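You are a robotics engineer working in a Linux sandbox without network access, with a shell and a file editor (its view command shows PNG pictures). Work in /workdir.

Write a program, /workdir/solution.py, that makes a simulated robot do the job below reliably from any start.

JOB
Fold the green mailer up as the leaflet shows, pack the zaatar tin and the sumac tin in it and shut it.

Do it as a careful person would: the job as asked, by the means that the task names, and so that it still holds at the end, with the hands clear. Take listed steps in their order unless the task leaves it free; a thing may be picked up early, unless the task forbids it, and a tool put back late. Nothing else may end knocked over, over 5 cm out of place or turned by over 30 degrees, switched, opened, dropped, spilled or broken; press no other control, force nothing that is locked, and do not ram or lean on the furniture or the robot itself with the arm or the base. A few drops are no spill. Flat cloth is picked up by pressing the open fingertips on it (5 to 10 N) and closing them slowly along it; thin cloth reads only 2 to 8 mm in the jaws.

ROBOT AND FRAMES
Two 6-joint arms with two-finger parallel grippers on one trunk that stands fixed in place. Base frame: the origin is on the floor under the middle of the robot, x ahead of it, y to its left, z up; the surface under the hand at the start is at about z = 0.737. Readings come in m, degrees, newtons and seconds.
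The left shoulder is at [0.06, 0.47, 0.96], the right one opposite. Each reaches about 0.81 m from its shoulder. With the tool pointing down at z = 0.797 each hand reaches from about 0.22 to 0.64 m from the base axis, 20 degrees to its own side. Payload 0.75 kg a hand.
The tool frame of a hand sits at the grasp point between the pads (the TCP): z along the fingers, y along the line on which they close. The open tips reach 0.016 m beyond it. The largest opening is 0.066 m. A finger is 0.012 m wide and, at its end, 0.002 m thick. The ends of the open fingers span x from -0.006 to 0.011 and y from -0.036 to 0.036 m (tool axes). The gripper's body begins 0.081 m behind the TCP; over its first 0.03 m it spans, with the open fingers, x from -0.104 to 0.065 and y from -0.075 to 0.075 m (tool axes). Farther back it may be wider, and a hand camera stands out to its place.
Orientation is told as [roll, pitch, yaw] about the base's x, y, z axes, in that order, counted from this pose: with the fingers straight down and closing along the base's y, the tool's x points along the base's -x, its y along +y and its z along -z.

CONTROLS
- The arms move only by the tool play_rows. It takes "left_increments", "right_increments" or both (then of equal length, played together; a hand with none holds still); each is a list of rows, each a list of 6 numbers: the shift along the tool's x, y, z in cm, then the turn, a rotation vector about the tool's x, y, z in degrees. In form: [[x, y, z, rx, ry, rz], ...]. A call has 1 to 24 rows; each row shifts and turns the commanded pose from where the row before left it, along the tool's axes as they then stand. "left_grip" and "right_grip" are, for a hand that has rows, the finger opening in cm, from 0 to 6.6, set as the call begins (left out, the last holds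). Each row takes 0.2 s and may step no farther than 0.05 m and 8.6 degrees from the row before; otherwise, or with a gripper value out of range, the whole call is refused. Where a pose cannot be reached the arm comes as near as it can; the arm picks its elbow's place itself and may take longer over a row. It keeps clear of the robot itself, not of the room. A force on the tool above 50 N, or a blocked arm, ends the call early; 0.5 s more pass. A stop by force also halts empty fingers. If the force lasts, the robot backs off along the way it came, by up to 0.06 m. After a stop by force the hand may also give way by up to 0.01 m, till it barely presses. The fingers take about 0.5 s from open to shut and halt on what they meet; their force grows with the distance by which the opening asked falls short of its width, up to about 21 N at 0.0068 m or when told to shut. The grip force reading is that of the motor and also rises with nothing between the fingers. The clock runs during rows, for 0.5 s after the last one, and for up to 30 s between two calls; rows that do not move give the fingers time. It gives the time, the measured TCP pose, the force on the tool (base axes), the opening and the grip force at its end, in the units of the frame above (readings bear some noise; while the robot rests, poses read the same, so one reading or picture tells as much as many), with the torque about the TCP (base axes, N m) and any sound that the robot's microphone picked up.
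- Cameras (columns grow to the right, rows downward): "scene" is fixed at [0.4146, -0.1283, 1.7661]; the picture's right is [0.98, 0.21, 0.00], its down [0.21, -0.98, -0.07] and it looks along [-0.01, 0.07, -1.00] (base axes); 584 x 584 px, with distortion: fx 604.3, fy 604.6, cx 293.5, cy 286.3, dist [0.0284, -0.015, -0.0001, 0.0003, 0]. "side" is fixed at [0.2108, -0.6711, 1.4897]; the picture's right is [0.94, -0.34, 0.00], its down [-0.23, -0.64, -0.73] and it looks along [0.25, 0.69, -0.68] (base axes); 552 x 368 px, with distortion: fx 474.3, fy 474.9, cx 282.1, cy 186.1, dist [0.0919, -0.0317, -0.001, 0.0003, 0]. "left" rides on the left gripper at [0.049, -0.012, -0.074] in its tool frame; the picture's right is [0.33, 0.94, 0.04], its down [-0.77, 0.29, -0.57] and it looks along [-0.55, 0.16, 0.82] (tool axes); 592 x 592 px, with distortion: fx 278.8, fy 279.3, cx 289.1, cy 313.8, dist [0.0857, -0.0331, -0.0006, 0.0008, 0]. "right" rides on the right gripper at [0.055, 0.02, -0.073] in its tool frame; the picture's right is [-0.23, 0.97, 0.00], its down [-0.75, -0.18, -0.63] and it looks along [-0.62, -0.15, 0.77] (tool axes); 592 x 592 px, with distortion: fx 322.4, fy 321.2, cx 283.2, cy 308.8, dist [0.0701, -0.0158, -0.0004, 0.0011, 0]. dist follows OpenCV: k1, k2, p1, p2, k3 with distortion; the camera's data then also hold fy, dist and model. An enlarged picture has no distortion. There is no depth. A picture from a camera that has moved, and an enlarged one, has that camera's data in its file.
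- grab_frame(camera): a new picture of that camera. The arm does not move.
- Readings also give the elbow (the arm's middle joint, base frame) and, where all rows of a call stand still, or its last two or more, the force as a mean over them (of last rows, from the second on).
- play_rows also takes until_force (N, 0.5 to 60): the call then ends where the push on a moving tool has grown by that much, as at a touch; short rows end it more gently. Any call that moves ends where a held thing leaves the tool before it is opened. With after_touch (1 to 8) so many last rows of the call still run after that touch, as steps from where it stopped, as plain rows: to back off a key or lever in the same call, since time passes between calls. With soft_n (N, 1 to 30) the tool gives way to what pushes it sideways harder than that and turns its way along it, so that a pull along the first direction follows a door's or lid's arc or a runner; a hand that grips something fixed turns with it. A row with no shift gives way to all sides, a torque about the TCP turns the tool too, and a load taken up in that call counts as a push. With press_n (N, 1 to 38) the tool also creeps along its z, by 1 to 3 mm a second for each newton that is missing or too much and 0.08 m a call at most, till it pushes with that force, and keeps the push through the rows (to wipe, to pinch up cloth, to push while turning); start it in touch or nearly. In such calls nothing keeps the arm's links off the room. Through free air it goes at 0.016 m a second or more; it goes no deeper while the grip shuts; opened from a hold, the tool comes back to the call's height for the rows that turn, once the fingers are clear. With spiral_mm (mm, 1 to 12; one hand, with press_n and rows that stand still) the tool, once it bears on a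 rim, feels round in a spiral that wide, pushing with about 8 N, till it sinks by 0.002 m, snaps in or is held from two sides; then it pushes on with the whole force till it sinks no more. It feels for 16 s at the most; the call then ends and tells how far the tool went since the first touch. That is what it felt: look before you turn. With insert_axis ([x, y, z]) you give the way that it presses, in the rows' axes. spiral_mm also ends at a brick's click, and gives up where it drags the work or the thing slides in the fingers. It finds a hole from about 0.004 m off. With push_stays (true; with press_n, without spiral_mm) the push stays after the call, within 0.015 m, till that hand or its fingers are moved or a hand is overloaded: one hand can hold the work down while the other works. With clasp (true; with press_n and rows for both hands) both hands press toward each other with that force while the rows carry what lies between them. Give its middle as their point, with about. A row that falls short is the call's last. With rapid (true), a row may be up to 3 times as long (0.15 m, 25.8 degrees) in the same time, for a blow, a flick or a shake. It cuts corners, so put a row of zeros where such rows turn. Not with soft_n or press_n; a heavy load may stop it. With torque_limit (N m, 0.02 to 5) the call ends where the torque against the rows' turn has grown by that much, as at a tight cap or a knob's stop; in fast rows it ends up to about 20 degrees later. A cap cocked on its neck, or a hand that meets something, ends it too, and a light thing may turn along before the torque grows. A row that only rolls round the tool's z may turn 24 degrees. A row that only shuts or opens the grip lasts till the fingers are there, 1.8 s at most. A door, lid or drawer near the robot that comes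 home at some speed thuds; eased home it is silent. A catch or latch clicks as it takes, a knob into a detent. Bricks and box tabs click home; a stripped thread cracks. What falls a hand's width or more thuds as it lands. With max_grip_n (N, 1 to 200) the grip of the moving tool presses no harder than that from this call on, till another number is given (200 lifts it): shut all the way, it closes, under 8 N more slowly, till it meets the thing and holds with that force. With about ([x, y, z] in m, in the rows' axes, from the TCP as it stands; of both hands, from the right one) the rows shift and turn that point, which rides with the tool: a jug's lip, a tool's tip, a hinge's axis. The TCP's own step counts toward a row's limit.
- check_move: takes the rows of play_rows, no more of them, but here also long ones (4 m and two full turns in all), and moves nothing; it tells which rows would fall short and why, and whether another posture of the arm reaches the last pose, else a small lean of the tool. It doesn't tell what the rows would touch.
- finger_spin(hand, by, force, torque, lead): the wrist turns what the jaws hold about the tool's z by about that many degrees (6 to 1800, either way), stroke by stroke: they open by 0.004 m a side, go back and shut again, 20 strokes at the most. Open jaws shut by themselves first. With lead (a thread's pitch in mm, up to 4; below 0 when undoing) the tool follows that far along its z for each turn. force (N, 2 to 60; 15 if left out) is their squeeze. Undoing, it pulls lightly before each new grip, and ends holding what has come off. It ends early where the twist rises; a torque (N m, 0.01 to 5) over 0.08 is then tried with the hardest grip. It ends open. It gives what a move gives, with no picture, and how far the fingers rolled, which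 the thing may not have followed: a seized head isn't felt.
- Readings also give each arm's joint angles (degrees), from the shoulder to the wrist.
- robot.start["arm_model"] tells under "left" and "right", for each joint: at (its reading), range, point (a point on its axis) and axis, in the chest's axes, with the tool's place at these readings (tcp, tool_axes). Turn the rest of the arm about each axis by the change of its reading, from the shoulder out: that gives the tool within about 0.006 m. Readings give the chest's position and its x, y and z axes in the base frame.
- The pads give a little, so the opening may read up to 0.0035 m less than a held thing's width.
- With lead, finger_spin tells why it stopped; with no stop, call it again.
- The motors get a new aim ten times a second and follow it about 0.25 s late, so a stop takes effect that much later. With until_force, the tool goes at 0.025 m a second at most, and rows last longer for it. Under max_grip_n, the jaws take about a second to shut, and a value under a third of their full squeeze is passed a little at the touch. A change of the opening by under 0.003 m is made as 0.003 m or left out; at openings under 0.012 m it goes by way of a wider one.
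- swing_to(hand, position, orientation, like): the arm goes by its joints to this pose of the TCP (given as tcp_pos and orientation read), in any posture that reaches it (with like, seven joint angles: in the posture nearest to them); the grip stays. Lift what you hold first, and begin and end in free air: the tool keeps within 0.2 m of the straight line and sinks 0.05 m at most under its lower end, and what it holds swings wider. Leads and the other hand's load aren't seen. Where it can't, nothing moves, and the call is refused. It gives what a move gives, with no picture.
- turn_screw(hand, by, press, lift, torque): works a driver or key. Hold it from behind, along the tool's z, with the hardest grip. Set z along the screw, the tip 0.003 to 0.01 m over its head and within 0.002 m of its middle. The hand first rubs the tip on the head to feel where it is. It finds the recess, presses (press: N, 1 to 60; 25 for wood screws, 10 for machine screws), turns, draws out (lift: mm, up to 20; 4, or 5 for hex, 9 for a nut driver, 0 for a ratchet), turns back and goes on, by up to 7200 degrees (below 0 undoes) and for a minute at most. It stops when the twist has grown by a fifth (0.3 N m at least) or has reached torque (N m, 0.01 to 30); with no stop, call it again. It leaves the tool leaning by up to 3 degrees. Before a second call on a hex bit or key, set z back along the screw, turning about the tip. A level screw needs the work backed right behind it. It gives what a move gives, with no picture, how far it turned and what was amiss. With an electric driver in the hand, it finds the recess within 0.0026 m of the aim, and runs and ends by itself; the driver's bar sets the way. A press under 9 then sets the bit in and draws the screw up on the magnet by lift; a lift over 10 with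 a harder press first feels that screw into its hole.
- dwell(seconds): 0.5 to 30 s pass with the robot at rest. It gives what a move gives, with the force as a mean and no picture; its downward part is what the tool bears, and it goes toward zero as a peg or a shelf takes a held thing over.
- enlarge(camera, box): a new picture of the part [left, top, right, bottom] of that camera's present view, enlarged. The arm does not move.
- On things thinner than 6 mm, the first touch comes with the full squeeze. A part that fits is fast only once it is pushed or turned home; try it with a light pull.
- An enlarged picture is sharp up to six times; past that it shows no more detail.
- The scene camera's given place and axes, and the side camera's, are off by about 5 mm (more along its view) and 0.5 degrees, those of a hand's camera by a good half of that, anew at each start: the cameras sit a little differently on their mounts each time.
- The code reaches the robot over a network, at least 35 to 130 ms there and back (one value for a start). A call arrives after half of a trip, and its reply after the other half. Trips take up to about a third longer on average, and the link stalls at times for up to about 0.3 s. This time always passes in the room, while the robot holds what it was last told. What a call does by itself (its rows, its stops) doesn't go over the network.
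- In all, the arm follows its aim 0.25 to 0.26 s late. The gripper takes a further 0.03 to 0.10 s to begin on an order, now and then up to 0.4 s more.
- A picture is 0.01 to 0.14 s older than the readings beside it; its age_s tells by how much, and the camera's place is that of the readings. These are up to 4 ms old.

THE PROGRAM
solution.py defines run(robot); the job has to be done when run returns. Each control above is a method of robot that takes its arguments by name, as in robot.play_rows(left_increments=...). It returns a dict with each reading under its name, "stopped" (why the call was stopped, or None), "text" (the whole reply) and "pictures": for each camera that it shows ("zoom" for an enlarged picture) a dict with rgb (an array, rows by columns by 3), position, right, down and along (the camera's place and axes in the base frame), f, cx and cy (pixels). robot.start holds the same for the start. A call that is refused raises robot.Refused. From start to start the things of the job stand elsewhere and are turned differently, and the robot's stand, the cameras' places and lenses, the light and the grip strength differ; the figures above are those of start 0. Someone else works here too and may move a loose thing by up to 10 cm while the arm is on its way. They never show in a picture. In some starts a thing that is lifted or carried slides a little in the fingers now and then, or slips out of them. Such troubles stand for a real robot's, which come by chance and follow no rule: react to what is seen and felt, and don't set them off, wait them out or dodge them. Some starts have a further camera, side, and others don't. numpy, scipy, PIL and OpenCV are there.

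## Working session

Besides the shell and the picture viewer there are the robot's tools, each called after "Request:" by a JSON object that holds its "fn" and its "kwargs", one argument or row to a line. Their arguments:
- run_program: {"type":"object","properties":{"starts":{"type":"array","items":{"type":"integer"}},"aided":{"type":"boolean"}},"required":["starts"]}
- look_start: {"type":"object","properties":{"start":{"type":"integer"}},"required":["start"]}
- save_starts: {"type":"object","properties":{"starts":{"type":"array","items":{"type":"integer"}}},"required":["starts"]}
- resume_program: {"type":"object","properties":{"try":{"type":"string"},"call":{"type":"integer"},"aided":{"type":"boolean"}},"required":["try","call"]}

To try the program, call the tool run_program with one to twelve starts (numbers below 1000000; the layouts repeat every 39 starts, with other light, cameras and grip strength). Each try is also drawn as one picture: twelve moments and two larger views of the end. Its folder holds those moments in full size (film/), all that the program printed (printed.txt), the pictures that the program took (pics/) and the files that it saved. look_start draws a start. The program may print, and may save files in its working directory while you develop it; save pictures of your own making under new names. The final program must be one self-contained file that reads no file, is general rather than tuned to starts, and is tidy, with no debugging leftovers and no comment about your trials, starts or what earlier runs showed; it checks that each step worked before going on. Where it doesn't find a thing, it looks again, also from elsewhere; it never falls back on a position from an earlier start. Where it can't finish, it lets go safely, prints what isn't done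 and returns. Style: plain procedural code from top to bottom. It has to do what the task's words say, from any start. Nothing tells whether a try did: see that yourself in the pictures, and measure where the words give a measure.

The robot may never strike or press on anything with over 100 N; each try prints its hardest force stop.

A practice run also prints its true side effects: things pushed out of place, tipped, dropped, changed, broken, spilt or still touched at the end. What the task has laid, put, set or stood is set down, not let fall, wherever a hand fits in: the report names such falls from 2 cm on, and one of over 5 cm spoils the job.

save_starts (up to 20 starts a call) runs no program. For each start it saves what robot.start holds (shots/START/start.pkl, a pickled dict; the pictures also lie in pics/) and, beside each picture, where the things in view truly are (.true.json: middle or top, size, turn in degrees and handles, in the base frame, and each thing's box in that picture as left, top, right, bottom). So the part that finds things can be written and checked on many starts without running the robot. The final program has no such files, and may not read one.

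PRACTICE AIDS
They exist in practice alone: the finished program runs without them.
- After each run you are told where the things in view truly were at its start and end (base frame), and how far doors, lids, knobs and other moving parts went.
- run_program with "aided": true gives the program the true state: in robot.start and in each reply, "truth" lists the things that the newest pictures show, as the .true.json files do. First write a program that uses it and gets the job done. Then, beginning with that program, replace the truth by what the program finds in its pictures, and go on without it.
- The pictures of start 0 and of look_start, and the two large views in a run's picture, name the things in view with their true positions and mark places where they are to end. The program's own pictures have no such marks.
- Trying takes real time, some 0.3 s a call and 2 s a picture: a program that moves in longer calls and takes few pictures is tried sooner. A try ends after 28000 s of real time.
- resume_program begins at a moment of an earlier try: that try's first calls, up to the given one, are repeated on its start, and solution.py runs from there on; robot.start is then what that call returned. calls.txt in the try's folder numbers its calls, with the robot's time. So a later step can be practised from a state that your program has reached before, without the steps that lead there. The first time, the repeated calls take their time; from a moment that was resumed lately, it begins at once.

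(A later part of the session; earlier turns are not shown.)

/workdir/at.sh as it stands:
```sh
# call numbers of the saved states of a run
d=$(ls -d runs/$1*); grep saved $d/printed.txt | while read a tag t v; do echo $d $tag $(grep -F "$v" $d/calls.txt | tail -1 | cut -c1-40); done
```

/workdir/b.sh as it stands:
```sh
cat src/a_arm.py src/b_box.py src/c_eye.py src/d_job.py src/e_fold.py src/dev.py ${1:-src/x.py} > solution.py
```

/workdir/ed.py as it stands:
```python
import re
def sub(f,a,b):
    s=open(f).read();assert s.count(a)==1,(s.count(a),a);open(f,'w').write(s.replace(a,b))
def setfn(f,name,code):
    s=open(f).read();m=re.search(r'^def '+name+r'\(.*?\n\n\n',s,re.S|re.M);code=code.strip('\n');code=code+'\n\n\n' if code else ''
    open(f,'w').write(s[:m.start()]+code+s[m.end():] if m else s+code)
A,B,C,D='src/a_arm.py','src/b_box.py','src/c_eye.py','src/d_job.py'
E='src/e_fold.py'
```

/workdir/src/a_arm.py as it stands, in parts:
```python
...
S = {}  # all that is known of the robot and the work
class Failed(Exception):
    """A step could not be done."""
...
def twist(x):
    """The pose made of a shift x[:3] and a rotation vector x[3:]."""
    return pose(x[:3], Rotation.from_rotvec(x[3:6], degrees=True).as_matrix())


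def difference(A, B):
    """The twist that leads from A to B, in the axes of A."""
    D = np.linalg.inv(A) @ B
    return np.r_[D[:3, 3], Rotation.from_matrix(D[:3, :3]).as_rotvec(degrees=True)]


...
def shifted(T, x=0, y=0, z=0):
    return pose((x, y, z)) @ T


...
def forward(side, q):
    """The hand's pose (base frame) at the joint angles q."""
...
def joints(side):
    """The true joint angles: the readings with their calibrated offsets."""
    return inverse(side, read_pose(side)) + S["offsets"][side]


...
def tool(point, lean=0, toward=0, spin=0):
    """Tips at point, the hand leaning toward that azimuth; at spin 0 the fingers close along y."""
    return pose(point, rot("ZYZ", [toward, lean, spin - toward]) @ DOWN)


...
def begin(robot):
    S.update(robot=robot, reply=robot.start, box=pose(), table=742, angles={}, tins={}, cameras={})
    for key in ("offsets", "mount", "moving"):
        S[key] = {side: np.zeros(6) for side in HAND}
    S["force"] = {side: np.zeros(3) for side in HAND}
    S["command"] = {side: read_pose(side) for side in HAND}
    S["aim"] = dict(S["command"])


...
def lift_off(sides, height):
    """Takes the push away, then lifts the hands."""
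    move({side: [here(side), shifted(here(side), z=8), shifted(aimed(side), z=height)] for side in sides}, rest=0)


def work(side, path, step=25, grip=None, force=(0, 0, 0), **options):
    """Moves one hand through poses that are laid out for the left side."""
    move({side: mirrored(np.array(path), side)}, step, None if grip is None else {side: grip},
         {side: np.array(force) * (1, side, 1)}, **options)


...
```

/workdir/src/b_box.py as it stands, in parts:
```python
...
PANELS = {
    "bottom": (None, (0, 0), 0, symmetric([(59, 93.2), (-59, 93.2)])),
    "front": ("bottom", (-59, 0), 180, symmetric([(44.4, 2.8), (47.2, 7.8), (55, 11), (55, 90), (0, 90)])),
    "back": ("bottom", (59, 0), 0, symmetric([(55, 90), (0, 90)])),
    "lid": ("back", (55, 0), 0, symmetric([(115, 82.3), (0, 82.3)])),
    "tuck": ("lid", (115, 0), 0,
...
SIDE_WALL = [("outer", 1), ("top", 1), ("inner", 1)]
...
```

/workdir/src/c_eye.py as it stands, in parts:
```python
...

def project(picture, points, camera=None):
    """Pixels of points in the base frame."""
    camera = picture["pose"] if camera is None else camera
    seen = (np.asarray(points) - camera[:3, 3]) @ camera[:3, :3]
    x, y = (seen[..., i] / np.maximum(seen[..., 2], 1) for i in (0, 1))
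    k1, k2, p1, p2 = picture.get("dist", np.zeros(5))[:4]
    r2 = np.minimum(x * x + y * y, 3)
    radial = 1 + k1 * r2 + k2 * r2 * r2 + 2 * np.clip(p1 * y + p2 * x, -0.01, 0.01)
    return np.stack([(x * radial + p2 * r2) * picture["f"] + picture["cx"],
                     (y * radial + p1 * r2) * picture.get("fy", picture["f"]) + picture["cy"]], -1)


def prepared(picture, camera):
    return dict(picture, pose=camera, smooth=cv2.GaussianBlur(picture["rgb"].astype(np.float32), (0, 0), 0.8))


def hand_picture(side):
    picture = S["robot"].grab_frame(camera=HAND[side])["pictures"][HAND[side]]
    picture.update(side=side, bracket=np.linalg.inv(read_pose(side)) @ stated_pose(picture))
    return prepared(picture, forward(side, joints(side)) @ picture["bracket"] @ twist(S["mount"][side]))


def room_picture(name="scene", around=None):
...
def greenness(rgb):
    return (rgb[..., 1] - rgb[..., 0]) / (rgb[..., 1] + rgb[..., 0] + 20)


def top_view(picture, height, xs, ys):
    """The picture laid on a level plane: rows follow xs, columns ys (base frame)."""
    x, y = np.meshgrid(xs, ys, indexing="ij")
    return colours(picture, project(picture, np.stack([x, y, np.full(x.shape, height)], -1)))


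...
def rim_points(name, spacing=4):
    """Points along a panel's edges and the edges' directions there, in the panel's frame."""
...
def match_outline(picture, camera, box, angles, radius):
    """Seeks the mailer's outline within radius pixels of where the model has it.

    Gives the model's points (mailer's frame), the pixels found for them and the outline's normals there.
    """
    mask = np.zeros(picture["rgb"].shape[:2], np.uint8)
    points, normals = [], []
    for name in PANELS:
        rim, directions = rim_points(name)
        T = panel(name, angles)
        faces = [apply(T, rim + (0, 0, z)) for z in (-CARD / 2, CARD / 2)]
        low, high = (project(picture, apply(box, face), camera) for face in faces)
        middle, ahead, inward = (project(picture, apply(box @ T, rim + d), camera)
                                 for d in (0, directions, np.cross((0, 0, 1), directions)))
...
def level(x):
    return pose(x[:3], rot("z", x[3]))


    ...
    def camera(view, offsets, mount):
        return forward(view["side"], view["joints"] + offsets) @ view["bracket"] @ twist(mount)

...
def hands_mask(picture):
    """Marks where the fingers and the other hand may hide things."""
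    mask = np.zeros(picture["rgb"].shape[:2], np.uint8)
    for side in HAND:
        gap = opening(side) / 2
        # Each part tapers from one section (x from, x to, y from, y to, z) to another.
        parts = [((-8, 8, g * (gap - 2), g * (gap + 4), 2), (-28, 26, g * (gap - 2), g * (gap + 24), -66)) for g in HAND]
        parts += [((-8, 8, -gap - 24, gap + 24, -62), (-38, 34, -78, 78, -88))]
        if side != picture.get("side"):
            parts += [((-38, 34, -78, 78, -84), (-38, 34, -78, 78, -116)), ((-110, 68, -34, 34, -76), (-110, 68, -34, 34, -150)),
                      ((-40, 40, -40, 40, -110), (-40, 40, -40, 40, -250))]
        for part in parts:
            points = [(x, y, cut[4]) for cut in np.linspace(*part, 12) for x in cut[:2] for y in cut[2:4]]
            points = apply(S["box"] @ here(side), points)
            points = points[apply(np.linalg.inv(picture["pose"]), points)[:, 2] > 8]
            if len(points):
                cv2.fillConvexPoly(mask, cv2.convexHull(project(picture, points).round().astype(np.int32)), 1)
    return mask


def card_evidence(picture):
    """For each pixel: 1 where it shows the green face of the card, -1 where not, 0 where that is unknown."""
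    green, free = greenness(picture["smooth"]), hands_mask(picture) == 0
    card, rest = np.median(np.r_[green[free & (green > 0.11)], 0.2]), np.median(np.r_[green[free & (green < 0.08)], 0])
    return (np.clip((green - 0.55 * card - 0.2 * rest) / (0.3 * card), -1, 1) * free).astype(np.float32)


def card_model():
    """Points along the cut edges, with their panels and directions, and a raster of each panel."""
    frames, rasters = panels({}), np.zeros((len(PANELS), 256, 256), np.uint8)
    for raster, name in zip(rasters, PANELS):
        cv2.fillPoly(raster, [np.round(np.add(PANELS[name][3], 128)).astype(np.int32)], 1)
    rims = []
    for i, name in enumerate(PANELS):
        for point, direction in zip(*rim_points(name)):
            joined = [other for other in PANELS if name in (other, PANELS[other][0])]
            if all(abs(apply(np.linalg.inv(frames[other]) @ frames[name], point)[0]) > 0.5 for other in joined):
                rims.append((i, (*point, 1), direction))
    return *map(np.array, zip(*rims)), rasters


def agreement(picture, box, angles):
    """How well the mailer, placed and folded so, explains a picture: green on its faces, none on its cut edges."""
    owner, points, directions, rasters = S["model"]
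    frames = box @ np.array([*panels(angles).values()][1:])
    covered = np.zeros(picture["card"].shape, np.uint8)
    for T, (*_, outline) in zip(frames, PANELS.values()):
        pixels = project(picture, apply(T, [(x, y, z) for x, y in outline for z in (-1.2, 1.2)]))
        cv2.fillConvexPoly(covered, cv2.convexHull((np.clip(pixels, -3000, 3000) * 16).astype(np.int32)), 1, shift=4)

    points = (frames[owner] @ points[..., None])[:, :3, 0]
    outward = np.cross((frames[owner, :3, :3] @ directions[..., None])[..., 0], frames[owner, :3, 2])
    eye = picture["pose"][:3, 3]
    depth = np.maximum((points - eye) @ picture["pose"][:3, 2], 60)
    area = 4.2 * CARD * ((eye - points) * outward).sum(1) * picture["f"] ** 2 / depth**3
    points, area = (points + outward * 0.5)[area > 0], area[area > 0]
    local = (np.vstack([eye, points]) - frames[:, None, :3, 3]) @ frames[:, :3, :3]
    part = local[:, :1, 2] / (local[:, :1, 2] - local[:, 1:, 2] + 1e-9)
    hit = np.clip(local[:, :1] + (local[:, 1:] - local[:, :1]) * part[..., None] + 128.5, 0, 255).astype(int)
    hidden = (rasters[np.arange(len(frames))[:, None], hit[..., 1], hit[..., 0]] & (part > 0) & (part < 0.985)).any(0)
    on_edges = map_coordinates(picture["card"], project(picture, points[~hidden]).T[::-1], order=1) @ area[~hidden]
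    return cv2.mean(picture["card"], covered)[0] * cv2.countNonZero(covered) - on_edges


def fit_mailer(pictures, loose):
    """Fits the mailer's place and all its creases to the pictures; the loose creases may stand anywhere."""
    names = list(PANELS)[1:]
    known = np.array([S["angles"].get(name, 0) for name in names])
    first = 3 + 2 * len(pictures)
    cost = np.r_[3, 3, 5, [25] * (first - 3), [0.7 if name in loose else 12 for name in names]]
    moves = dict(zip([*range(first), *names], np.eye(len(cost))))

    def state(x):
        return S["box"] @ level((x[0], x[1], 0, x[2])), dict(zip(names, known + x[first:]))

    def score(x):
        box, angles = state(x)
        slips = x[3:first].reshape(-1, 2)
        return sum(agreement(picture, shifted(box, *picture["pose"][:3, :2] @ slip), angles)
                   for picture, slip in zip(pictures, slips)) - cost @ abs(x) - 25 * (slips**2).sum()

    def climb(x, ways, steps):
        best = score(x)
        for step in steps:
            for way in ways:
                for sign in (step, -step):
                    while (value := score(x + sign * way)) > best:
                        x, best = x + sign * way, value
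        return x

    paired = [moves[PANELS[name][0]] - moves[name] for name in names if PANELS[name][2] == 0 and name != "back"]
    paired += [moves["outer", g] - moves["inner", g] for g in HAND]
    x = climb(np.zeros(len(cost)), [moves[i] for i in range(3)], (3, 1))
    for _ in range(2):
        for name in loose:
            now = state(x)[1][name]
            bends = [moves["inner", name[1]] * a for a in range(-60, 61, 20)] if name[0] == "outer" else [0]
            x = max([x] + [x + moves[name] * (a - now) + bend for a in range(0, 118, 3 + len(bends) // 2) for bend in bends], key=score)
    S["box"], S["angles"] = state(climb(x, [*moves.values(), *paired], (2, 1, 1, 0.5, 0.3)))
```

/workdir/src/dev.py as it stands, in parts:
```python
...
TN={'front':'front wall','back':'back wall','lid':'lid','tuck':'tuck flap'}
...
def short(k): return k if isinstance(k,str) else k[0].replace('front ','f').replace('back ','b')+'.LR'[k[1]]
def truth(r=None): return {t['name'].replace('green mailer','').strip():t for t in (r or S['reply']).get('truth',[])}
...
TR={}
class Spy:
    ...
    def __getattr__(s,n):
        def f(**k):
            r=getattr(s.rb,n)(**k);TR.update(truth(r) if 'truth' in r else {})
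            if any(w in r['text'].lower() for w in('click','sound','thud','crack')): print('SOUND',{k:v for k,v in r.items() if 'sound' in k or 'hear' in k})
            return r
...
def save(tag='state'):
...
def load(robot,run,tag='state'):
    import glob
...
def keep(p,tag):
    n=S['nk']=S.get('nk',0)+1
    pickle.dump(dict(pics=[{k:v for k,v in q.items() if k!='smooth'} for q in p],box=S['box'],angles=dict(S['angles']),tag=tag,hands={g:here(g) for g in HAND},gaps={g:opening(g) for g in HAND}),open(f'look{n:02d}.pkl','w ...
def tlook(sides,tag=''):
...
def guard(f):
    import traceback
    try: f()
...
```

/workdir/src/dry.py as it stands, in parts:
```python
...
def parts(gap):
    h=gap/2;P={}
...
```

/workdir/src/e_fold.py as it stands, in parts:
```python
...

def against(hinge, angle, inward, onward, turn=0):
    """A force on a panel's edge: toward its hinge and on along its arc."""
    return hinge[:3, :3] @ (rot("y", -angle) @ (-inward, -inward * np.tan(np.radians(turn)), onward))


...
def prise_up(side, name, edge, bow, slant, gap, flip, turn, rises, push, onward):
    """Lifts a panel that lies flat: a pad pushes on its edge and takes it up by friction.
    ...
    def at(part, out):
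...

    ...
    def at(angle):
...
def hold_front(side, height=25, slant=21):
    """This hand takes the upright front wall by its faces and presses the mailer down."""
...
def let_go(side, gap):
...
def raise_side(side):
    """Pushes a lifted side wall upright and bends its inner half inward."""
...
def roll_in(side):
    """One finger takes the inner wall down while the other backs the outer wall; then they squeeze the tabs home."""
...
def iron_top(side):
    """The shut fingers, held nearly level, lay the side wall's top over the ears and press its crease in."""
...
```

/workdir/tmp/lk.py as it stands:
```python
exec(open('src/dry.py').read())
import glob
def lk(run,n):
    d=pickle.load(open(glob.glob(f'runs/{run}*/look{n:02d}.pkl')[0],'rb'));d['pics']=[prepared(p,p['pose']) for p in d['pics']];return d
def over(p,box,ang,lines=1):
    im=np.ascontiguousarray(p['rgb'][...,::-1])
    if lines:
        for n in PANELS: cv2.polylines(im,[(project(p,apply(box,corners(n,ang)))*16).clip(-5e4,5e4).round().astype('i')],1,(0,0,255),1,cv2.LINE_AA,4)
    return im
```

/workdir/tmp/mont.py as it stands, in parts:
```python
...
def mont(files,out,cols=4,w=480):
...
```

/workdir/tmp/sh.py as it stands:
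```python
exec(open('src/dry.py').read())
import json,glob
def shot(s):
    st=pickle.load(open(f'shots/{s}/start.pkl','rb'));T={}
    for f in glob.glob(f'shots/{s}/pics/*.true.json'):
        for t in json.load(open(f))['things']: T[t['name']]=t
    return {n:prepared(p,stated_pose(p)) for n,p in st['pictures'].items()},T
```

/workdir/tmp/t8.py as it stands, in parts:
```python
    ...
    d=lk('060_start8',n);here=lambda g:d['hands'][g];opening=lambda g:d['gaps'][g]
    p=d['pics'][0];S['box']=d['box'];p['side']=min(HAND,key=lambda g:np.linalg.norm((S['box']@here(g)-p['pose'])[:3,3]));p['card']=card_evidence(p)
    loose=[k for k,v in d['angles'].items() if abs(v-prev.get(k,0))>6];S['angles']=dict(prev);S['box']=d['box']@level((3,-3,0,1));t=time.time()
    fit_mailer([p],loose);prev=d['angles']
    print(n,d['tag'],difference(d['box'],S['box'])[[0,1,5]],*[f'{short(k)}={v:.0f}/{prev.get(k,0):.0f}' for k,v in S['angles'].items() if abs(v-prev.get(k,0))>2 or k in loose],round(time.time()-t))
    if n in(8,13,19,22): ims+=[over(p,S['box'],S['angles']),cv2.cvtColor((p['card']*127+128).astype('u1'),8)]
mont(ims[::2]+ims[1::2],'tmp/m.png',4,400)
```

View /workdir/tmp/m.png

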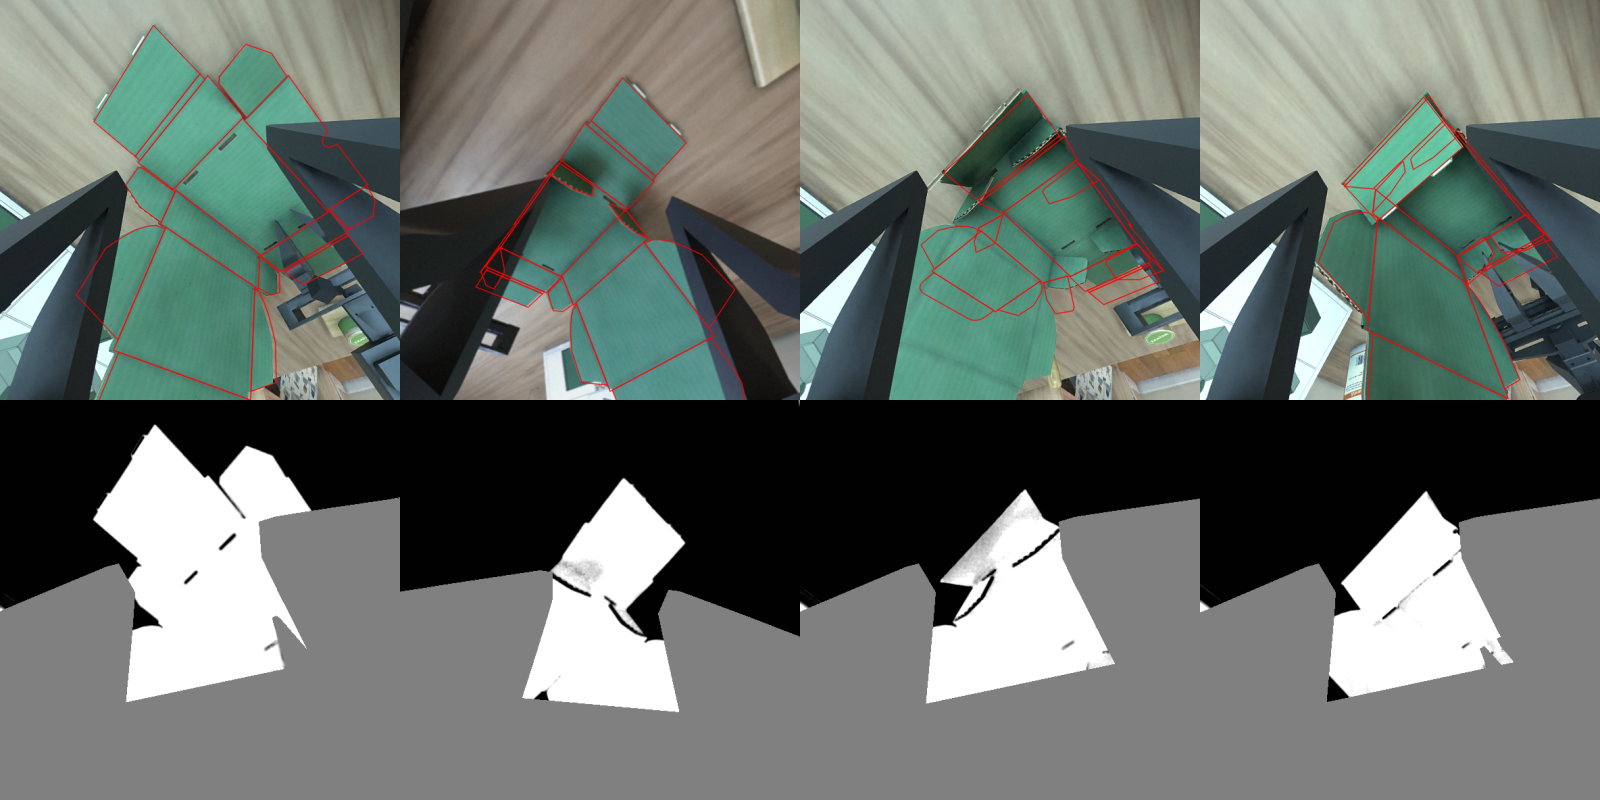

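```bash
cd /workdir && cat > tmp/e.py <<'E'
from ed import *
sub(C,'''        parts += [((-8, 8, -gap - 24, gap + 24, -62), (-38, 34, -78, 78, -88))]
        if side != picture.get("side"):
            parts += [((-38, 34, -78, 78, -84), (-38, 34, -78, 78, -116)), ((-110, 68, -34, 34, -76), (-110, 68, -34, 34, -150)),
                      ((-40, 40, -40, 40, -110), (-40, 40, -40, 40, -250))]
''','''        if side != picture["side"]:
            parts += [((-28, 26, -gap - 24, gap + 24, -60), (-38, 34, -78, 78, -88)),
                      ((-38, 34, -78, 78, -84), (-38, 34, -78, 78, -116)),
                      ((-70, 68, -34, 34, -76), (-115, 40, -34, 34, -105)),
                      ((-115, 68, -34, 34, -100), (-115, 40, -34, 34, -155)),
                      ((-40, 40, -40, 40, -110), (-40, 40, -40, 40, -250))]
''')
setfn(C,'card_evidence','''
def card_evidence(picture):
    """How much of each pixel shows the green face of the card, and where that can be told."""
    green, free = greenness(picture["smooth"]), hands_mask(picture) == 0
    card, rest = np.median(np.r_[green[free & (green > 0.11)], 0.2]), np.median(np.r_[green[free & (green < 0.08)], 0])
    return np.clip(0.5 + (green - 0.5 * card - 0.3 * rest) / (0.6 * card), 0, 1).astype(np.float32), free
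''')
s=open(C).read()
s=s.replace('''def agreement(picture, box, angles):
    """How well the mailer, placed and folded so, explains a picture: green on its faces, none on its cut edges."""''','''def drawn(picture, box, angles):
    """The green that the mailer, placed and folded so, would show in a picture: its faces, but not its cut edges."""''')
a=s.index('    on_edges = map_c');b=s.index('\n\n\ndef fit_mailer')
s=s[:a]+'''    pixels, green = project(picture, points).round().astype(int), covered.astype(np.float32)
    shown = ~hidden & ((pixels >= 0) & (pixels < green.shape[::-1])).all(1)
    np.subtract.at(green, (pixels[shown, 1], pixels[shown, 0]), area[shown])
    return green'''+s[b:]
s=s.replace('zip(*rim_points(name)):','zip(*rim_points(name, 2)):').replace('area = 4.2 *','area = 2 *').replace('np.zeros(picture["card"].shape, np.uint8)','np.zeros(picture["rgb"].shape[:2], np.uint8)')
open(C,'w').write(s)
setfn(C,'fit_mailer','''
def fit_mailer(pictures, loose):
    """Fits the mailer's place and all its creases to the pictures; the loose creases may stand anywhere."""
    names, evidence = list(PANELS)[1:], [card_evidence(picture) for picture in pictures]
    known = np.array([S["angles"].get(name, 0) for name in names])
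    # The unknowns: the creases' changes, the mailer's shift and turn, and a small shift of each camera.
    slack = np.r_[[25 if name in loose and name[0] != "top" else 2 for name in names], 4, 4, 2, [0.7] * 2 * len(pictures)]
    unit = dict(zip(names, np.eye(len(slack))))

    def state(x):
        return S["box"] @ level(np.insert(x[len(names):], 2, 0)), dict(zip(names, known + x[:len(names)]))

    def misses(x, blur=2):
        (box, angles), parts = state(x), [x / slack]
        for picture, (green, free), slip in zip(pictures, evidence, x[len(names) + 3:].reshape(-1, 2)):
            miss = (drawn(picture, shifted(box, *picture["pose"][:3, :2] @ slip), angles) - green) * free
            for _ in range(blur):
                miss = cv2.pyrDown(miss) * 2
            parts.append(miss.ravel() / 2)
        return np.concatenate(parts)

    def best(candidates, blur=2):
        return min(candidates, key=lambda x: (misses(x, blur) ** 2).sum())

    def refined(x, blur):
        slopes = np.array([misses(x + d, blur) - misses(x - d, blur) for d in np.eye(len(x))]) / 2
        step = np.linalg.solve(slopes @ slopes.T, slopes @ misses(x, blur))
        return best([x - part * step for part in (0, 0.5, 1, 2, 4)], blur)

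    x = np.zeros(len(slack))
    for blurs in ((3, 3), (3, 2, 2, 2)):
        for name in loose:
            turns, bends = np.arange(0, 112, 3), [0]
            if name[0] == "outer":
                turns, bends = turns[:32:2], [unit["inner", name[1]] * a for a in range(-60, 61, 12)]
            x = best([x] + [x + unit[name] * (a - state(x)[1][name]) + bend for a in turns for bend in bends])
        for blur in blurs:
            x = refined(x, blur)
    S["box"], S["angles"] = state(x)
    return (misses(x) ** 2).sum()
''')
E
PYTHONPATH=. python tmp/e.py; sed -i "s/;p\['card'\]=card_evidence(p)/;gr,fr=card_evidence(p)/; s/cv2.cvtColor((p\['card'\]\*127+128)/cv2.cvtColor((cv2.GaussianBlur((drawn(p,S['box'],S['angles'])-gr)*fr,(0,0),1.5).clip(-1,1)*127+128)/; s/    fit_mailer(\[p\],loose)/    e=fit_mailer([p],loose)/; s/round(time.time()-t))/round(time.time()-t),round(e))/" tmp/t8.py; OMP_NUM_THREADS=1 python tmp/t8.py
```

```text
1 0 [ 0.1  0.7 -0.2] 1 1986
2 bp [ 0.   0.3 -0.9] back=10/10 1 2416
3 b88 [ 0.4  0.5 -0.2] back=35/35 1 2096
4  [ 0.4  0.1 -0. ] front=-3/0 wingR=6/1 1 1120
5 dragged [-0.1  0.1  0. ] 1 888
6 b142 [ 0.6 -1.4 -0.8] back=66/66 1 1178
7 held [ 0.8 -0.  -0.1] 1 870
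8 ep [ 0.7 -0.9 -0.1] fearR=19/18 1 804
9 el [ 0.  -0.7 -0.2] front=20/20 fearR=34/33 1 903
10 w [ 1.5 -0.4  0.1] front=88/87 1 127
11 b1 [ 0.9 -0.3 -1. ] bearL=34/32 1 385
12 b2 [-0.1 -0.5 -0.3] back=51/52 lid=3/1 bearL=83/84 wingR=10/1 1 364
13 f [ 1.1 -0.7 -0.1] outerL=-2/0 fearL=88/89 wingR=10/1 1 369
14 s [-0.3 -0.3 -0.7] 1 1080
15 b1 [-0.2 -0.4 -0.5] back=63/63 bearR=38/36 1 1057
16 b2 [-0.4 -1.1 -0.4] back=52/52 bearR=85/85 1 942
17 f [-0.4 -1.  -0.7] fearR=91/91 1 1014
18 prised [-0.  -0.7 -0.9] topR=1/3 innerR=21/20 1 1089
19 raised [-1.1 -0.6  0.4] outerR=48/46 topR=3/5 innerR=33/31 1 434
20 w [-0.7  0.3 -1.1] wingR=5/1 1 553
21 held [ 0.3 -0.3 -0.5] back=89/90 fearL=89/92 bearL=99/96 1 1267
22 ironed [ 0.5  0.1 -0.3] outerR=53/84 topR=6/50 innerR=88/40 bearR=87/89 2 1051
23 rolled [ 0.6 -0.1 -0.8] fearL=91/101 bearL=107/108 outerR=37/44 topR=51/68 innerR=26/5 2 1235
24 off [-1.8 -0.9 -1.4] back=63/66 lid=3/0 fearL=102/90 bearL=83/85 wingL=-1/2 outerR=42/38 fearR=88/91 bearR=88/85 1 882
25 h2 [-0.2 -1.2 -0.9] front=54/52 fearR=91/71 1 491
```

View /workdir/tmp/m.png

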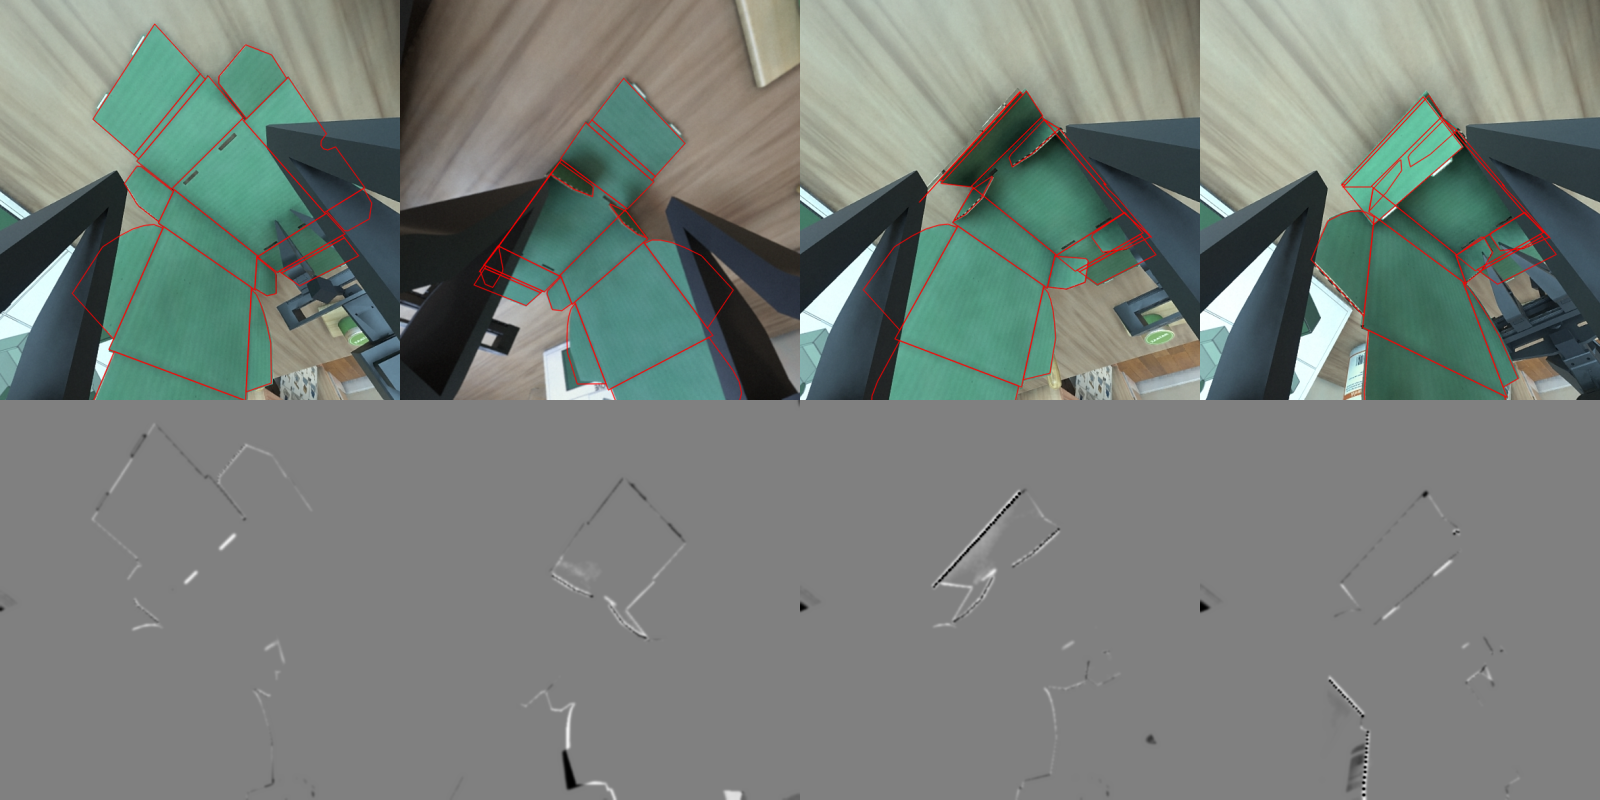

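```bash
cd /workdir
cat > tmp/e.py <<'E'
from ed import *
setfn(C,'project','''
def project(picture, points, camera=None):
    """Pixels of points in the base frame."""
    camera = picture["pose"] if camera is None else camera
    seen = (np.asarray(points) - camera[:3, 3]) @ camera[:3, :3]
    return seen[..., :2] / np.maximum(seen[..., 2:], 1) * picture["f"] + (picture["cx"], picture["cy"])
''')
setfn(C,'prepared','''
def prepared(picture, camera):
    """The picture with its camera's pose, smoothed and freed of distortion."""
    f, cx, cy = picture["f"], picture["cx"], picture["cy"]
    lens, ideal = (np.array([[f, 0, cx], [0, fy, cy], [0, 0, 1]]) for fy in (picture.get("fy", f), f))
    maps = cv2.initUndistortRectifyMap(lens, np.array(picture.get("dist", [0.0] * 5)), None, ideal,
                                       picture["rgb"].shape[1::-1], cv2.CV_32F)
    smooth = cv2.GaussianBlur(picture["rgb"].astype(np.float32), (0, 0), 0.7)
    return dict(picture, pose=camera, smooth=cv2.remap(smooth, *maps, cv2.INTER_LINEAR, borderValue=[np.nan] * 3))
''')
sub(C,'''    green, free = greenness(picture["smooth"]), hands_mask(picture) == 0
''','''    green = greenness(picture["smooth"])
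    green, free = np.nan_to_num(green), (hands_mask(picture) == 0) & np.isfinite(green)
''')
sub(C,'''    return prepared(picture, forward(side, joints(side)) @ picture["bracket"] @ twist(S["mount"][side]))
''','''    picture = prepared(picture, forward(side, joints(side)) @ picture["bracket"] @ twist(S["mount"][side]))
    picture["card"], picture["free"] = card_evidence(picture)
    return picture
''')
sub(C,'''    names, evidence = list(PANELS)[1:], [card_evidence(picture) for picture in pictures]
''','''    names = list(PANELS)[1:]
''')
sub(C,'for picture, (green, free), slip in zip(pictures, evidence, x','for picture, slip in zip(pictures, x')
sub(C,'angles) - green) * free','angles) - picture["card"]) * picture["free"]')
sub(A,'table=742,','table=742, model=card_model(),')
s=open(E).read()
s=s.replace('''def against(''','''VIEWS = [tool((-25, 140, 150), 5, -60, -60), tool((-50, 175, 135), 30, 130, -35)]


def look(side, expected=None, views=VIEWS[:1]):
    """This hand looks where the mailer lies and how its creases stand. Gives them as as_left does.

    expected holds the creases that were just worked on, with the angles at which they should have come to rest.
    """
    expected = as_left(side, expected or {})
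    S["angles"].update(expected)
    pictures = []
    for view in views:
        work(side, view, 40, 66, rest=2)
        pictures.append(hand_picture(side))
    keep(pictures,list(expected));before=S['box'],dict(S['angles'])  # DEV
    misfit = fit_mailer(pictures, list(expected))
    looked(before,expected,misfit)  # DEV
    return as_left(side)


def against(''')
open(E,'w').write(s)
setfn(E,'as_left','''
def as_left(side, angles=None):
    """The creases' angles, with those of this side standing for the left ones."""
    angles = S["angles"] if angles is None else angles
    return {name if isinstance(name, str) else (name[0], name[1] * side): angle for name, angle in angles.items()}
''')
V='src/dev.py'
sub(V,"TR.update(truth(r) if 'truth' in r else {})","TR.update({k:dict(v,n=CNT[0]) for k,v in truth(r).items()} if 'truth' in r else {});CNT[0]+=n=='check_move'")
sub(V,"TR={}\n","TR={};CNT=[0]\n")
sub(V,"if k!='smooth'}","if k not in('smooth','card')}")
sub(V,"tag=tag,hands","tag=tag,true={k:TR[v]['now'] for k,v in TN.items() if v in TR and TR[v]['n']>CNT[0]-len(p)},hands")
open(V,'a').write('''def looked(before,exp,e):
    o=[]
    for k,v in S['angles'].items():
        t=TR.get(TN[k]);t=t['now'] if t and t['n']>=CNT[0]-1 else None
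        bad=t is not None and abs(t-v)>3
        if k in exp or abs(v-before[1].get(k,0))>4 or bad: o.append(f'{short(k)}={v:.0f}'+(f'/{t:.0f}' if bad else '?'*(t is None)))
    d=difference(before[0],S['box'])[[0,1,5]].round().astype(int).tolist();m=TR.get('')
    if m and m['n']>=CNT[0]-1:
        tb=level((*(np.array(m['centre'])*1000),m['yaw']+90));S.setdefault('toff',S['box']@np.linalg.inv(tb));er=difference(S['box'],S['toff']@tb)[[0,1,5]]
        if abs(er).max()>2.5 or m['tilt']: o.append(f"ERR{er}t{m['tilt']}")
    print('L%d'%S['nk'],*o,*([d] if max(map(abs,d))>2 else []),round(e))
''')
E
PYTHONPATH=. python tmp/e.py; sh at.sh 060_start8; cp src/x.py tmp/x60.py; cat > src/x.py <<'E'
O,TP,I=SIDE_WALL
def side(g):
    for i in range(3):
        prise_up(g,I,(53.1,16),{TP:24,I:34},0,40,-1,0,(86,98),6,3)
        if look(g,{TP:4,I:18})[I]>8: break
    raise_side(g);look(g,{O:46,TP:7,I:36},VIEWS[::-1])
def roll(g):
    iron_top(g);look(g,{O:50,TP:46,I:45},VIEWS[::-1]);S['zs']=1
    roll_in(g);S['zs']=0
    if look(g,{O:90,TP:90,I:90})[O]<85: raise Failed('no latch')
def job():
    g=-1
    roll(g);save('d')
    lift_off([-g],100);look(-g,{('front ear',1):90,('back ear',1):87});hold_front(g,30,21);look(-g);side(-g);save('r2');roll(-g);let_go(g,24);look(g);save('box')
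def run(robot):
    load(robot,'060_start8','h');S['model']=card_model();guard(job)
E
sh b.sh
```

```text
runs/060_start8 cal 172 156.8 s play_rows
runs/060_start8 a 242 222.1 s play_rows
runs/060_start8 w 355 339.9 s grab_frame
runs/060_start8 s 407 414.0 s grab_frame
runs/060_start8 r 475 512.3 s grab_frame
runs/060_start8 h 517 558.2 s grab_frame
runs/060_start8 d 548 595.3 s play_rows
```

Request:
{"fn": "resume_program", "kwargs": {
  "try": "060_start8",
  "call": 517,
  "aided": true
}}

```text
start 8: the program ran to its end; ended at 620 s after 72 calls; force stops 0; side effects: tin board was pushed out of place; parcel left front ear is still touched; parcel left back ear is still touched; picture: runs/061_start8/film.png
truly, at the start (base frame, m): green mailer middle [0.246, -0.161, 0.747], turned -105.0 degrees; zaatar tin middle [0.456, 0.115, 0.771], turned 176.0 degrees; green mailer inside top [0.25, -0.162, 0.749], turned -105.0 degrees; sumac tin middle [0.376, 0.161, 0.771], turned 93.0 degrees; green mailer right lid wing middle [0.386, -0.305, 0.747], turned to 0.0 degrees (shut 90.0, open 0.0); narrow beech board middle [0.403, 0.137, 0.751], turned -122.0 degrees; green mailer lid middle [0.411, -0.206, 0.747], turned to -0.0 degrees (shut 90.0, open 0.0); green mailer tuck flap middle [0.49, -0.227, 0.747], turned to -0.0 degrees (shut 90.0, open 0.0); green mailer right back ear middle [0.298, -0.296, 0.747], turned to 0.0 degrees (shut 90.0, open 0.0); green mailer back wall middle [0.33, -0.184, 0.747], turned to -0.0 degrees (shut 90.0, open 0.0); green mailer left inner wall middle [0.293, 0.014, 0.747], turned to 0.0 degrees (shut 90.0, open 0.0); green mailer left wall top middle [0.285, -0.015, 0.747], turned to 0.0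 degrees (shut 90.0, open 0.0); green mailer left lid wing middle [0.439, -0.108, 0.747], turned to 0.0 degrees (shut 90.0, open 0.0); green mailer left outer wall middle [0.277, -0.045, 0.747], turned to -0.0 degrees (shut 90.0, open 0.0); green mailer right outer wall middle [0.214, -0.278, 0.747], turned to -0.0 degrees (shut 90.0, open 0.0); green mailer right wall top middle [0.206, -0.308, 0.747], turned to 0.0 degrees (shut 90.0, open 0.0)
truly, at the end (base frame, m): green mailer middle [0.389, -0.039, 0.747], turned -92.0 degrees; zaatar tin middle [0.445, 0.32, 0.771], turned -170.0 degrees; green mailer inside top [0.393, -0.039, 0.749], turned -92.0 degrees; sumac tin middle [0.356, 0.345, 0.771], turned 107.0 degrees; green mailer left back ear middle [0.425, 0.046, 0.773], turned to 98.3 degrees (shut 90.0, open 0.0); green mailer left front ear middle [0.36, 0.051, 0.774], turned to 93.8 degrees (shut 90.0, open 0.0); green mailer left outer wall middle [0.394, 0.082, 0.748], turned to 0.4 degrees (shut 90.0, open 0.0); green mailer left lid wing middle [0.451, 0.061, 0.861], turned to 0.0 degrees (shut 90.0, open 0.0); green mailer left wall top middle [0.395, 0.113, 0.748], turned to -0.3 degrees (shut 90.0, open 0.0); green mailer right lid wing middle [0.442, -0.143, 0.861], turned to 1.3 degrees (shut 90.0, open 0.0); green mailer back wall middle [0.448, -0.041, 0.775], turned to 90.8 degrees (shut 90.0, open 0.0); green mailer front wall middle [0.33, -0.036, 0.775], turned to 90.1 degrees (shut 90.0, open 0.0); green mailer lid middle [0.447, -0.041, 0.86], turned to 0.1 degrees (shut 90.0, open 0.0); green mailer left inner wall middle [0.396, 0.143, 0.748], turned to 0.2 degrees (shut 90.0, open 0.0); green mailer right wall top middle [0.386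, -0.129, 0.802], turned to 90.6 degrees (shut 90.0, open 0.0); green mailer right outer wall middle [0.386, -0.132, 0.775], turned to 89.5 degrees (shut 90.0, open 0.0)
truly, parts that move: green mailer right lid wing turns from 90 (shut) to 0 (open) degrees: 0 at the start, 0 to 6.6 on the way, 1.3 at the end; green mailer lid turns from 90 (shut) to 0 (open) degrees: -0 at the start, -0.2 to 14 on the way, 0.1 at the end; green mailer tuck flap turns from 90 (shut) to 0 (open) degrees: -0 at the start, -0 to -0 on the way, 0 at the end; green mailer right back ear turns from 90 (shut) to 0 (open) degrees: 0 at the start, -1.5 to 163.9 on the way, 89.5 at the end; green mailer back wall turns from 90 (shut) to 0 (open) degrees: -0 at the start, -0 to 90.8 on the way, 90.8 at the end; green mailer left inner wall turns from 90 (shut) to 0 (open) degrees: 0 at the start, 0 to 0.9 on the way, 0.2 at the end; green mailer left wall top turns from 90 (shut) to 0 (open) degrees: 0 at the start, -0.3 to 0.4 on the way, -0.3 at the end; green mailer left lid wing turns from 90 (shut) to 0 (open) degrees: 0 at the start, 0 to 0 on the way, 0 at the end
L22 outerR=49? topR=47/50 innerR=47/41 1158
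level Re[-4,2,-1]F[-4,-7,2] box[-3,-4,1,0,0] front=89 back=90 lid=0 fearL=92 bearL=96 outerR=80 topR=64 innerR=48 fearR=89 bearR=89
(40, 40) Re[-3,-2,-2]F[-5,-8,4]  outerR=88 topR=66 innerR=60
(40, 40) Re[-3,0,-1]F[1,1,6]  outerR=90 topR=78 innerR=61
(32, 30) Re[-2,-1,-1]F[1,2,5] box[-3,-3,1,0,0] fearL=93 bearL=98 outerR=88 topR=88 innerR=67 fearR=90
(24, 22) Re[-1,1,4]F[3,4,4] box[-3,-2,1,0,0] fearL=94 bearL=99 outerR=90 innerR=76
(16, 18) Re[-2,3,3]F[6,7,0]  topR=78 innerR=90
('shut', 8.8) Re[-2,0,0]F[6,8,-5] box[-3,-2,1,1,0] topR=70 innerR=110
SOUND {'heard': 'click, click'}
(15, 8.8, 13) Re[-2,0,3]F[1,0,20]  topR=80 innerR=100 heard: click, click
(28, 9.2, 11) Re[-2,0,4]F[2,1,28] 
(38, 9.4, 6) Re[-2,0,0]F[6,2,28] 
up Re[0,1,2]F[-1,-1,-4] box[-5,-3,1,0,0] innerR=98
pressed Re[-2,0,-1]F[3,1,19]  topR=90 innerR=89
L23 outerR=85/90 topR=87/91 innerR=88 [-3, 1, 0] 329
EXC Failed('no latch') job:1240 roll:1237
```

```bash
cd /workdir && cat > tmp/e.py <<'E'
from ed import *
sub(C,'''    slack = np.r_[[25 if name in loose and name[0] != "top" else 2 for name in names], 4, 4, 2, [0.7] * 2 * len(pictures)]
''','''    slack = [0.1 if name in S["locked"] else 25 if name in loose and name[0] != "top" else 2 for name in names]
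    slack = np.r_[slack, 4, 4, 2, [0.7] * 2 * len(pictures)]
''')
sub(A,'angles={}, tins={}','angles={}, locked=[], tins={}')
X='src/x.py'
sub(X,"[O]<85: raise Failed('no latch')\n","[O]<76: raise Failed('no latch')\n    lock(g)\n")
sub(X,"def job():","def lock(g):\n    S['locked']+=['front','back']+[(n,g) for n in('outer','top','inner','front ear','back ear')];S['angles'].update(dict.fromkeys(S['locked'],90))\ndef job():")
sub(X,"    roll(g);save('d')\n","    roll(g);look(g);save('d')\n")
sub(X,"S['model']=card_model();","S['model']=card_model();S['locked']=[];")
sub(X,"S['zs']=1","S['zs']=g>0")
E
PYTHONPATH=. python tmp/e.py; sh b.sh
```

```text
(no output)
```

Request:
{"fn": "resume_program", "kwargs": {
  "try": "060_start8",
  "call": 517,
  "aided": true
}}

```text
start 8: the program ran to its end; ended at 776 s after 204 calls; force stops 0; side effects: tin board was pushed out of place; picture: runs/062_start8/film.png
truly, at the start (base frame, m): green mailer middle [0.246, -0.161, 0.747], turned -105.0 degrees; zaatar tin middle [0.456, 0.115, 0.771], turned 176.0 degrees; green mailer inside top [0.25, -0.162, 0.749], turned -105.0 degrees; sumac tin middle [0.376, 0.161, 0.771], turned 93.0 degrees; green mailer right lid wing middle [0.386, -0.305, 0.747], turned to 0.0 degrees (shut 90.0, open 0.0); narrow beech board middle [0.403, 0.137, 0.751], turned -122.0 degrees; green mailer lid middle [0.411, -0.206, 0.747], turned to -0.0 degrees (shut 90.0, open 0.0); green mailer tuck flap middle [0.49, -0.227, 0.747], turned to -0.0 degrees (shut 90.0, open 0.0); green mailer right back ear middle [0.298, -0.296, 0.747], turned to 0.0 degrees (shut 90.0, open 0.0); green mailer back wall middle [0.33, -0.184, 0.747], turned to -0.0 degrees (shut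 90.0, open 0.0); green mailer left inner wall middle [0.293, 0.014, 0.747], turned to 0.0 degrees (shut 90.0, open 0.0); green mailer left wall top middle [0.285, -0.015, 0.747], turned to 0.0 degrees (shut 90.0, open 0.0); green mailer left lid wing middle [0.439, -0.108, 0.747], turned to 0.0 degrees (shut 90.0, open 0.0); green mailer left outer wall middle [0.277, -0.045, 0.747], turned to -0.0 degrees (shut 90.0, open 0.0); green mailer right outer wall middle [0.214, -0.278, 0.747], turned to -0.0 degrees (shut 90.0, open 0.0); green mailer right wall top middle [0.206, -0.308, 0.747], turned to 0.0 degrees (shut 90.0, open 0.0)
truly, at the end (base frame, m): green mailer middle [0.383, -0.039, 0.747], turned -90.0 degrees; zaatar tin middle [0.445, 0.32, 0.771], turned -170.0 degrees; green mailer inside top [0.387, -0.039, 0.749], turned -90.0 degrees; sumac tin middle [0.356, 0.345, 0.771], turned 107.0 degrees; green mailer right lid wing middle [0.442, -0.141, 0.861], turned to 1.3 degrees (shut 90.0, open 0.0); green mailer left lid wing middle [0.442, 0.063, 0.861], turned to -0.0 degrees (shut 90.0, open 0.0); green mailer right wall top middle [0.383, -0.129, 0.803], turned to 88.0 degrees (shut 90.0, open 0.0); green mailer left wall top middle [0.383, 0.051, 0.803], turned to 88.2 degrees (shut 90.0, open 0.0); green mailer right outer wall middle [0.383, -0.133, 0.775], turned to 89.5 degrees (shut 90.0, open 0.0); green mailer left outer wall middle [0.383, 0.055, 0.775], turned to 89.5 degrees (shut 90.0, open 0.0); green mailer right front ear middle [0.35, -0.129, 0.774], turned to 89.5 degrees (shut 90.0, open 0.0); green mailer right inner wall middle [0.383, -0.125, 0.776], turned to 91.3 degrees (shut 90.0, open 0.0); green mailer left inner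 wall middle [0.383, 0.047, 0.776], turned to 91.0 degrees (shut 90.0, open 0.0); green mailer right back ear middle [0.416, -0.129, 0.774], turned to 89.5 degrees (shut 90.0, open 0.0); green mailer left back ear middle [0.416, 0.051, 0.774], turned to 89.5 degrees (shut 90.0, open 0.0); green mailer tuck flap middle [0.442, -0.039, 0.941], turned to -0.0 degrees (shut 90.0, open 0.0)
truly, parts that move: green mailer right lid wing turns from 90 (shut) to 0 (open) degrees: 0 at the start, 0 to 1.3 on the way, 1.3 at the end; green mailer lid turns from 90 (shut) to 0 (open) degrees: -0 at the start, -0 to 0.2 on the way, 0.1 at the end; green mailer tuck flap turns from 90 (shut) to 0 (open) degrees: -0 at the start, -0 to -0 on the way, -0 at the end; green mailer right back ear turns from 90 (shut) to 0 (open) degrees: 0 at the start, 0 to 90.2 on the way, 89.5 at the end; green mailer back wall turns from 90 (shut) to 0 (open) degrees: -0 at the start, -0 to 90.9 on the way, 89.8 at the end; green mailer left inner wall turns from 90 (shut) to 0 (open) degrees: 0 at the start, -0.1 to 110.3 on the way, 91 at the end; green mailer left wall top turns from 90 (shut) to 0 (open) degrees: 0 at the start, -0.3 to 99.1 on the way, 88.2 at the end; green mailer left lid wing turns from 90 (shut) to 0 (open) degrees: 0 at the start, 0 to 0 on the way, -0 at the end
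L22 outerR=49? topR=47/50 innerR=47/41 1115
SOUND {'heard': 'click, click'}
L23 outerR=89 topR=88 innerR=90 232
L24 117
saved d t 622.4
L25 tuck=3/-0 fearL=88 bearL=84 545
L26 wingL=5/-0 815
L27 topL=4 innerL=14 wingL=6/-0 [0, -3, 0] 822
L28 outerL=48? topL=10/15 innerL=27 wingL=7/-0 1189
saved r2 t 697.2
L29 outerL=50? topL=49/54 innerL=29 wingL=6/-0 838
level Le[-2,1,-1]F[-5,8,2] box[-2,-1,1,0,0] outerL=88 topL=75 bearL=89
(40, 40) Le[-3,3,-4]F[-4,8,2]  outerL=87 topL=86 innerL=41
(40, 40) Le[-3,2,-2]F[0,-3,4]  outerL=88 topL=97 innerL=43
(32, 32) Le[-3,0,-1]F[1,-3,3]  outerL=90 topL=99 innerL=54
(24, 26) Le[-3,-2,2]F[6,-9,1] box[-2,-2,1,0,0] outerL=89 innerL=61
(16, 20) Le[-4,-4,1]F[3,-7,-2]  topL=84 innerL=81
('shut', 8.3) Le[-4,0,-1]F[5,-8,-6]  topL=70 innerL=110
(15, 8.3, 13) Le[-4,0,3]F[-5,7,21] 
(28, 8.3, 13) Le[-4,-1,6]F[-8,9,34]  topL=71 innerL=109
SOUND {'heard': 'click, click'}
(38, 9.4, 3) Le[-6,0,-3]F[6,-6,28]  topL=84 innerL=96 heard: click, click
up Le[-1,0,0]F[0,0,-5] box[-2,-1,2,0,1] innerL=95
pressed Le[-2,1,-2]F[5,-6,22] box[-2,-2,1,0,0] outerL=90 topL=89 innerL=91
L30 outerL=85/90 topL=90 innerL=90 wingL=10/-0 wingR=5/1 ERR[-0.8  2.8 -0.1]t0 536
L31 tuck=6? wingL=4/-0 [-3, 4, -1] 969
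saved box t 776.2
```

```bash
cd /workdir
sh at.sh 062; cat > tmp/t5.py <<'E'
exec(open('tmp/sh.py').read())
ims=[]
for s in (9,12):
    P,T=shot(s);im=P['scene']['rgb'][...,::-1];ims.append(im)
im=cv2.imread('start0/pics/000_left.png');ims=[]
for s in (9,10):
    P,T=shot(s);ims.append(np.nan_to_num(top_view(P['scene'],745,np.arange(980,520,-.8),np.arange(20,-560,-.8)))[...,::-1].astype('u1'))
mont(ims,'tmp/m.png',2,700)
E
python tmp/t5.py
```

```text
runs/062_start8 d 578 622.4 s play_rows
runs/062_start8 r2 637 697.2 s play_rows
runs/062_start8 box 720 776.2 s play_rows
```

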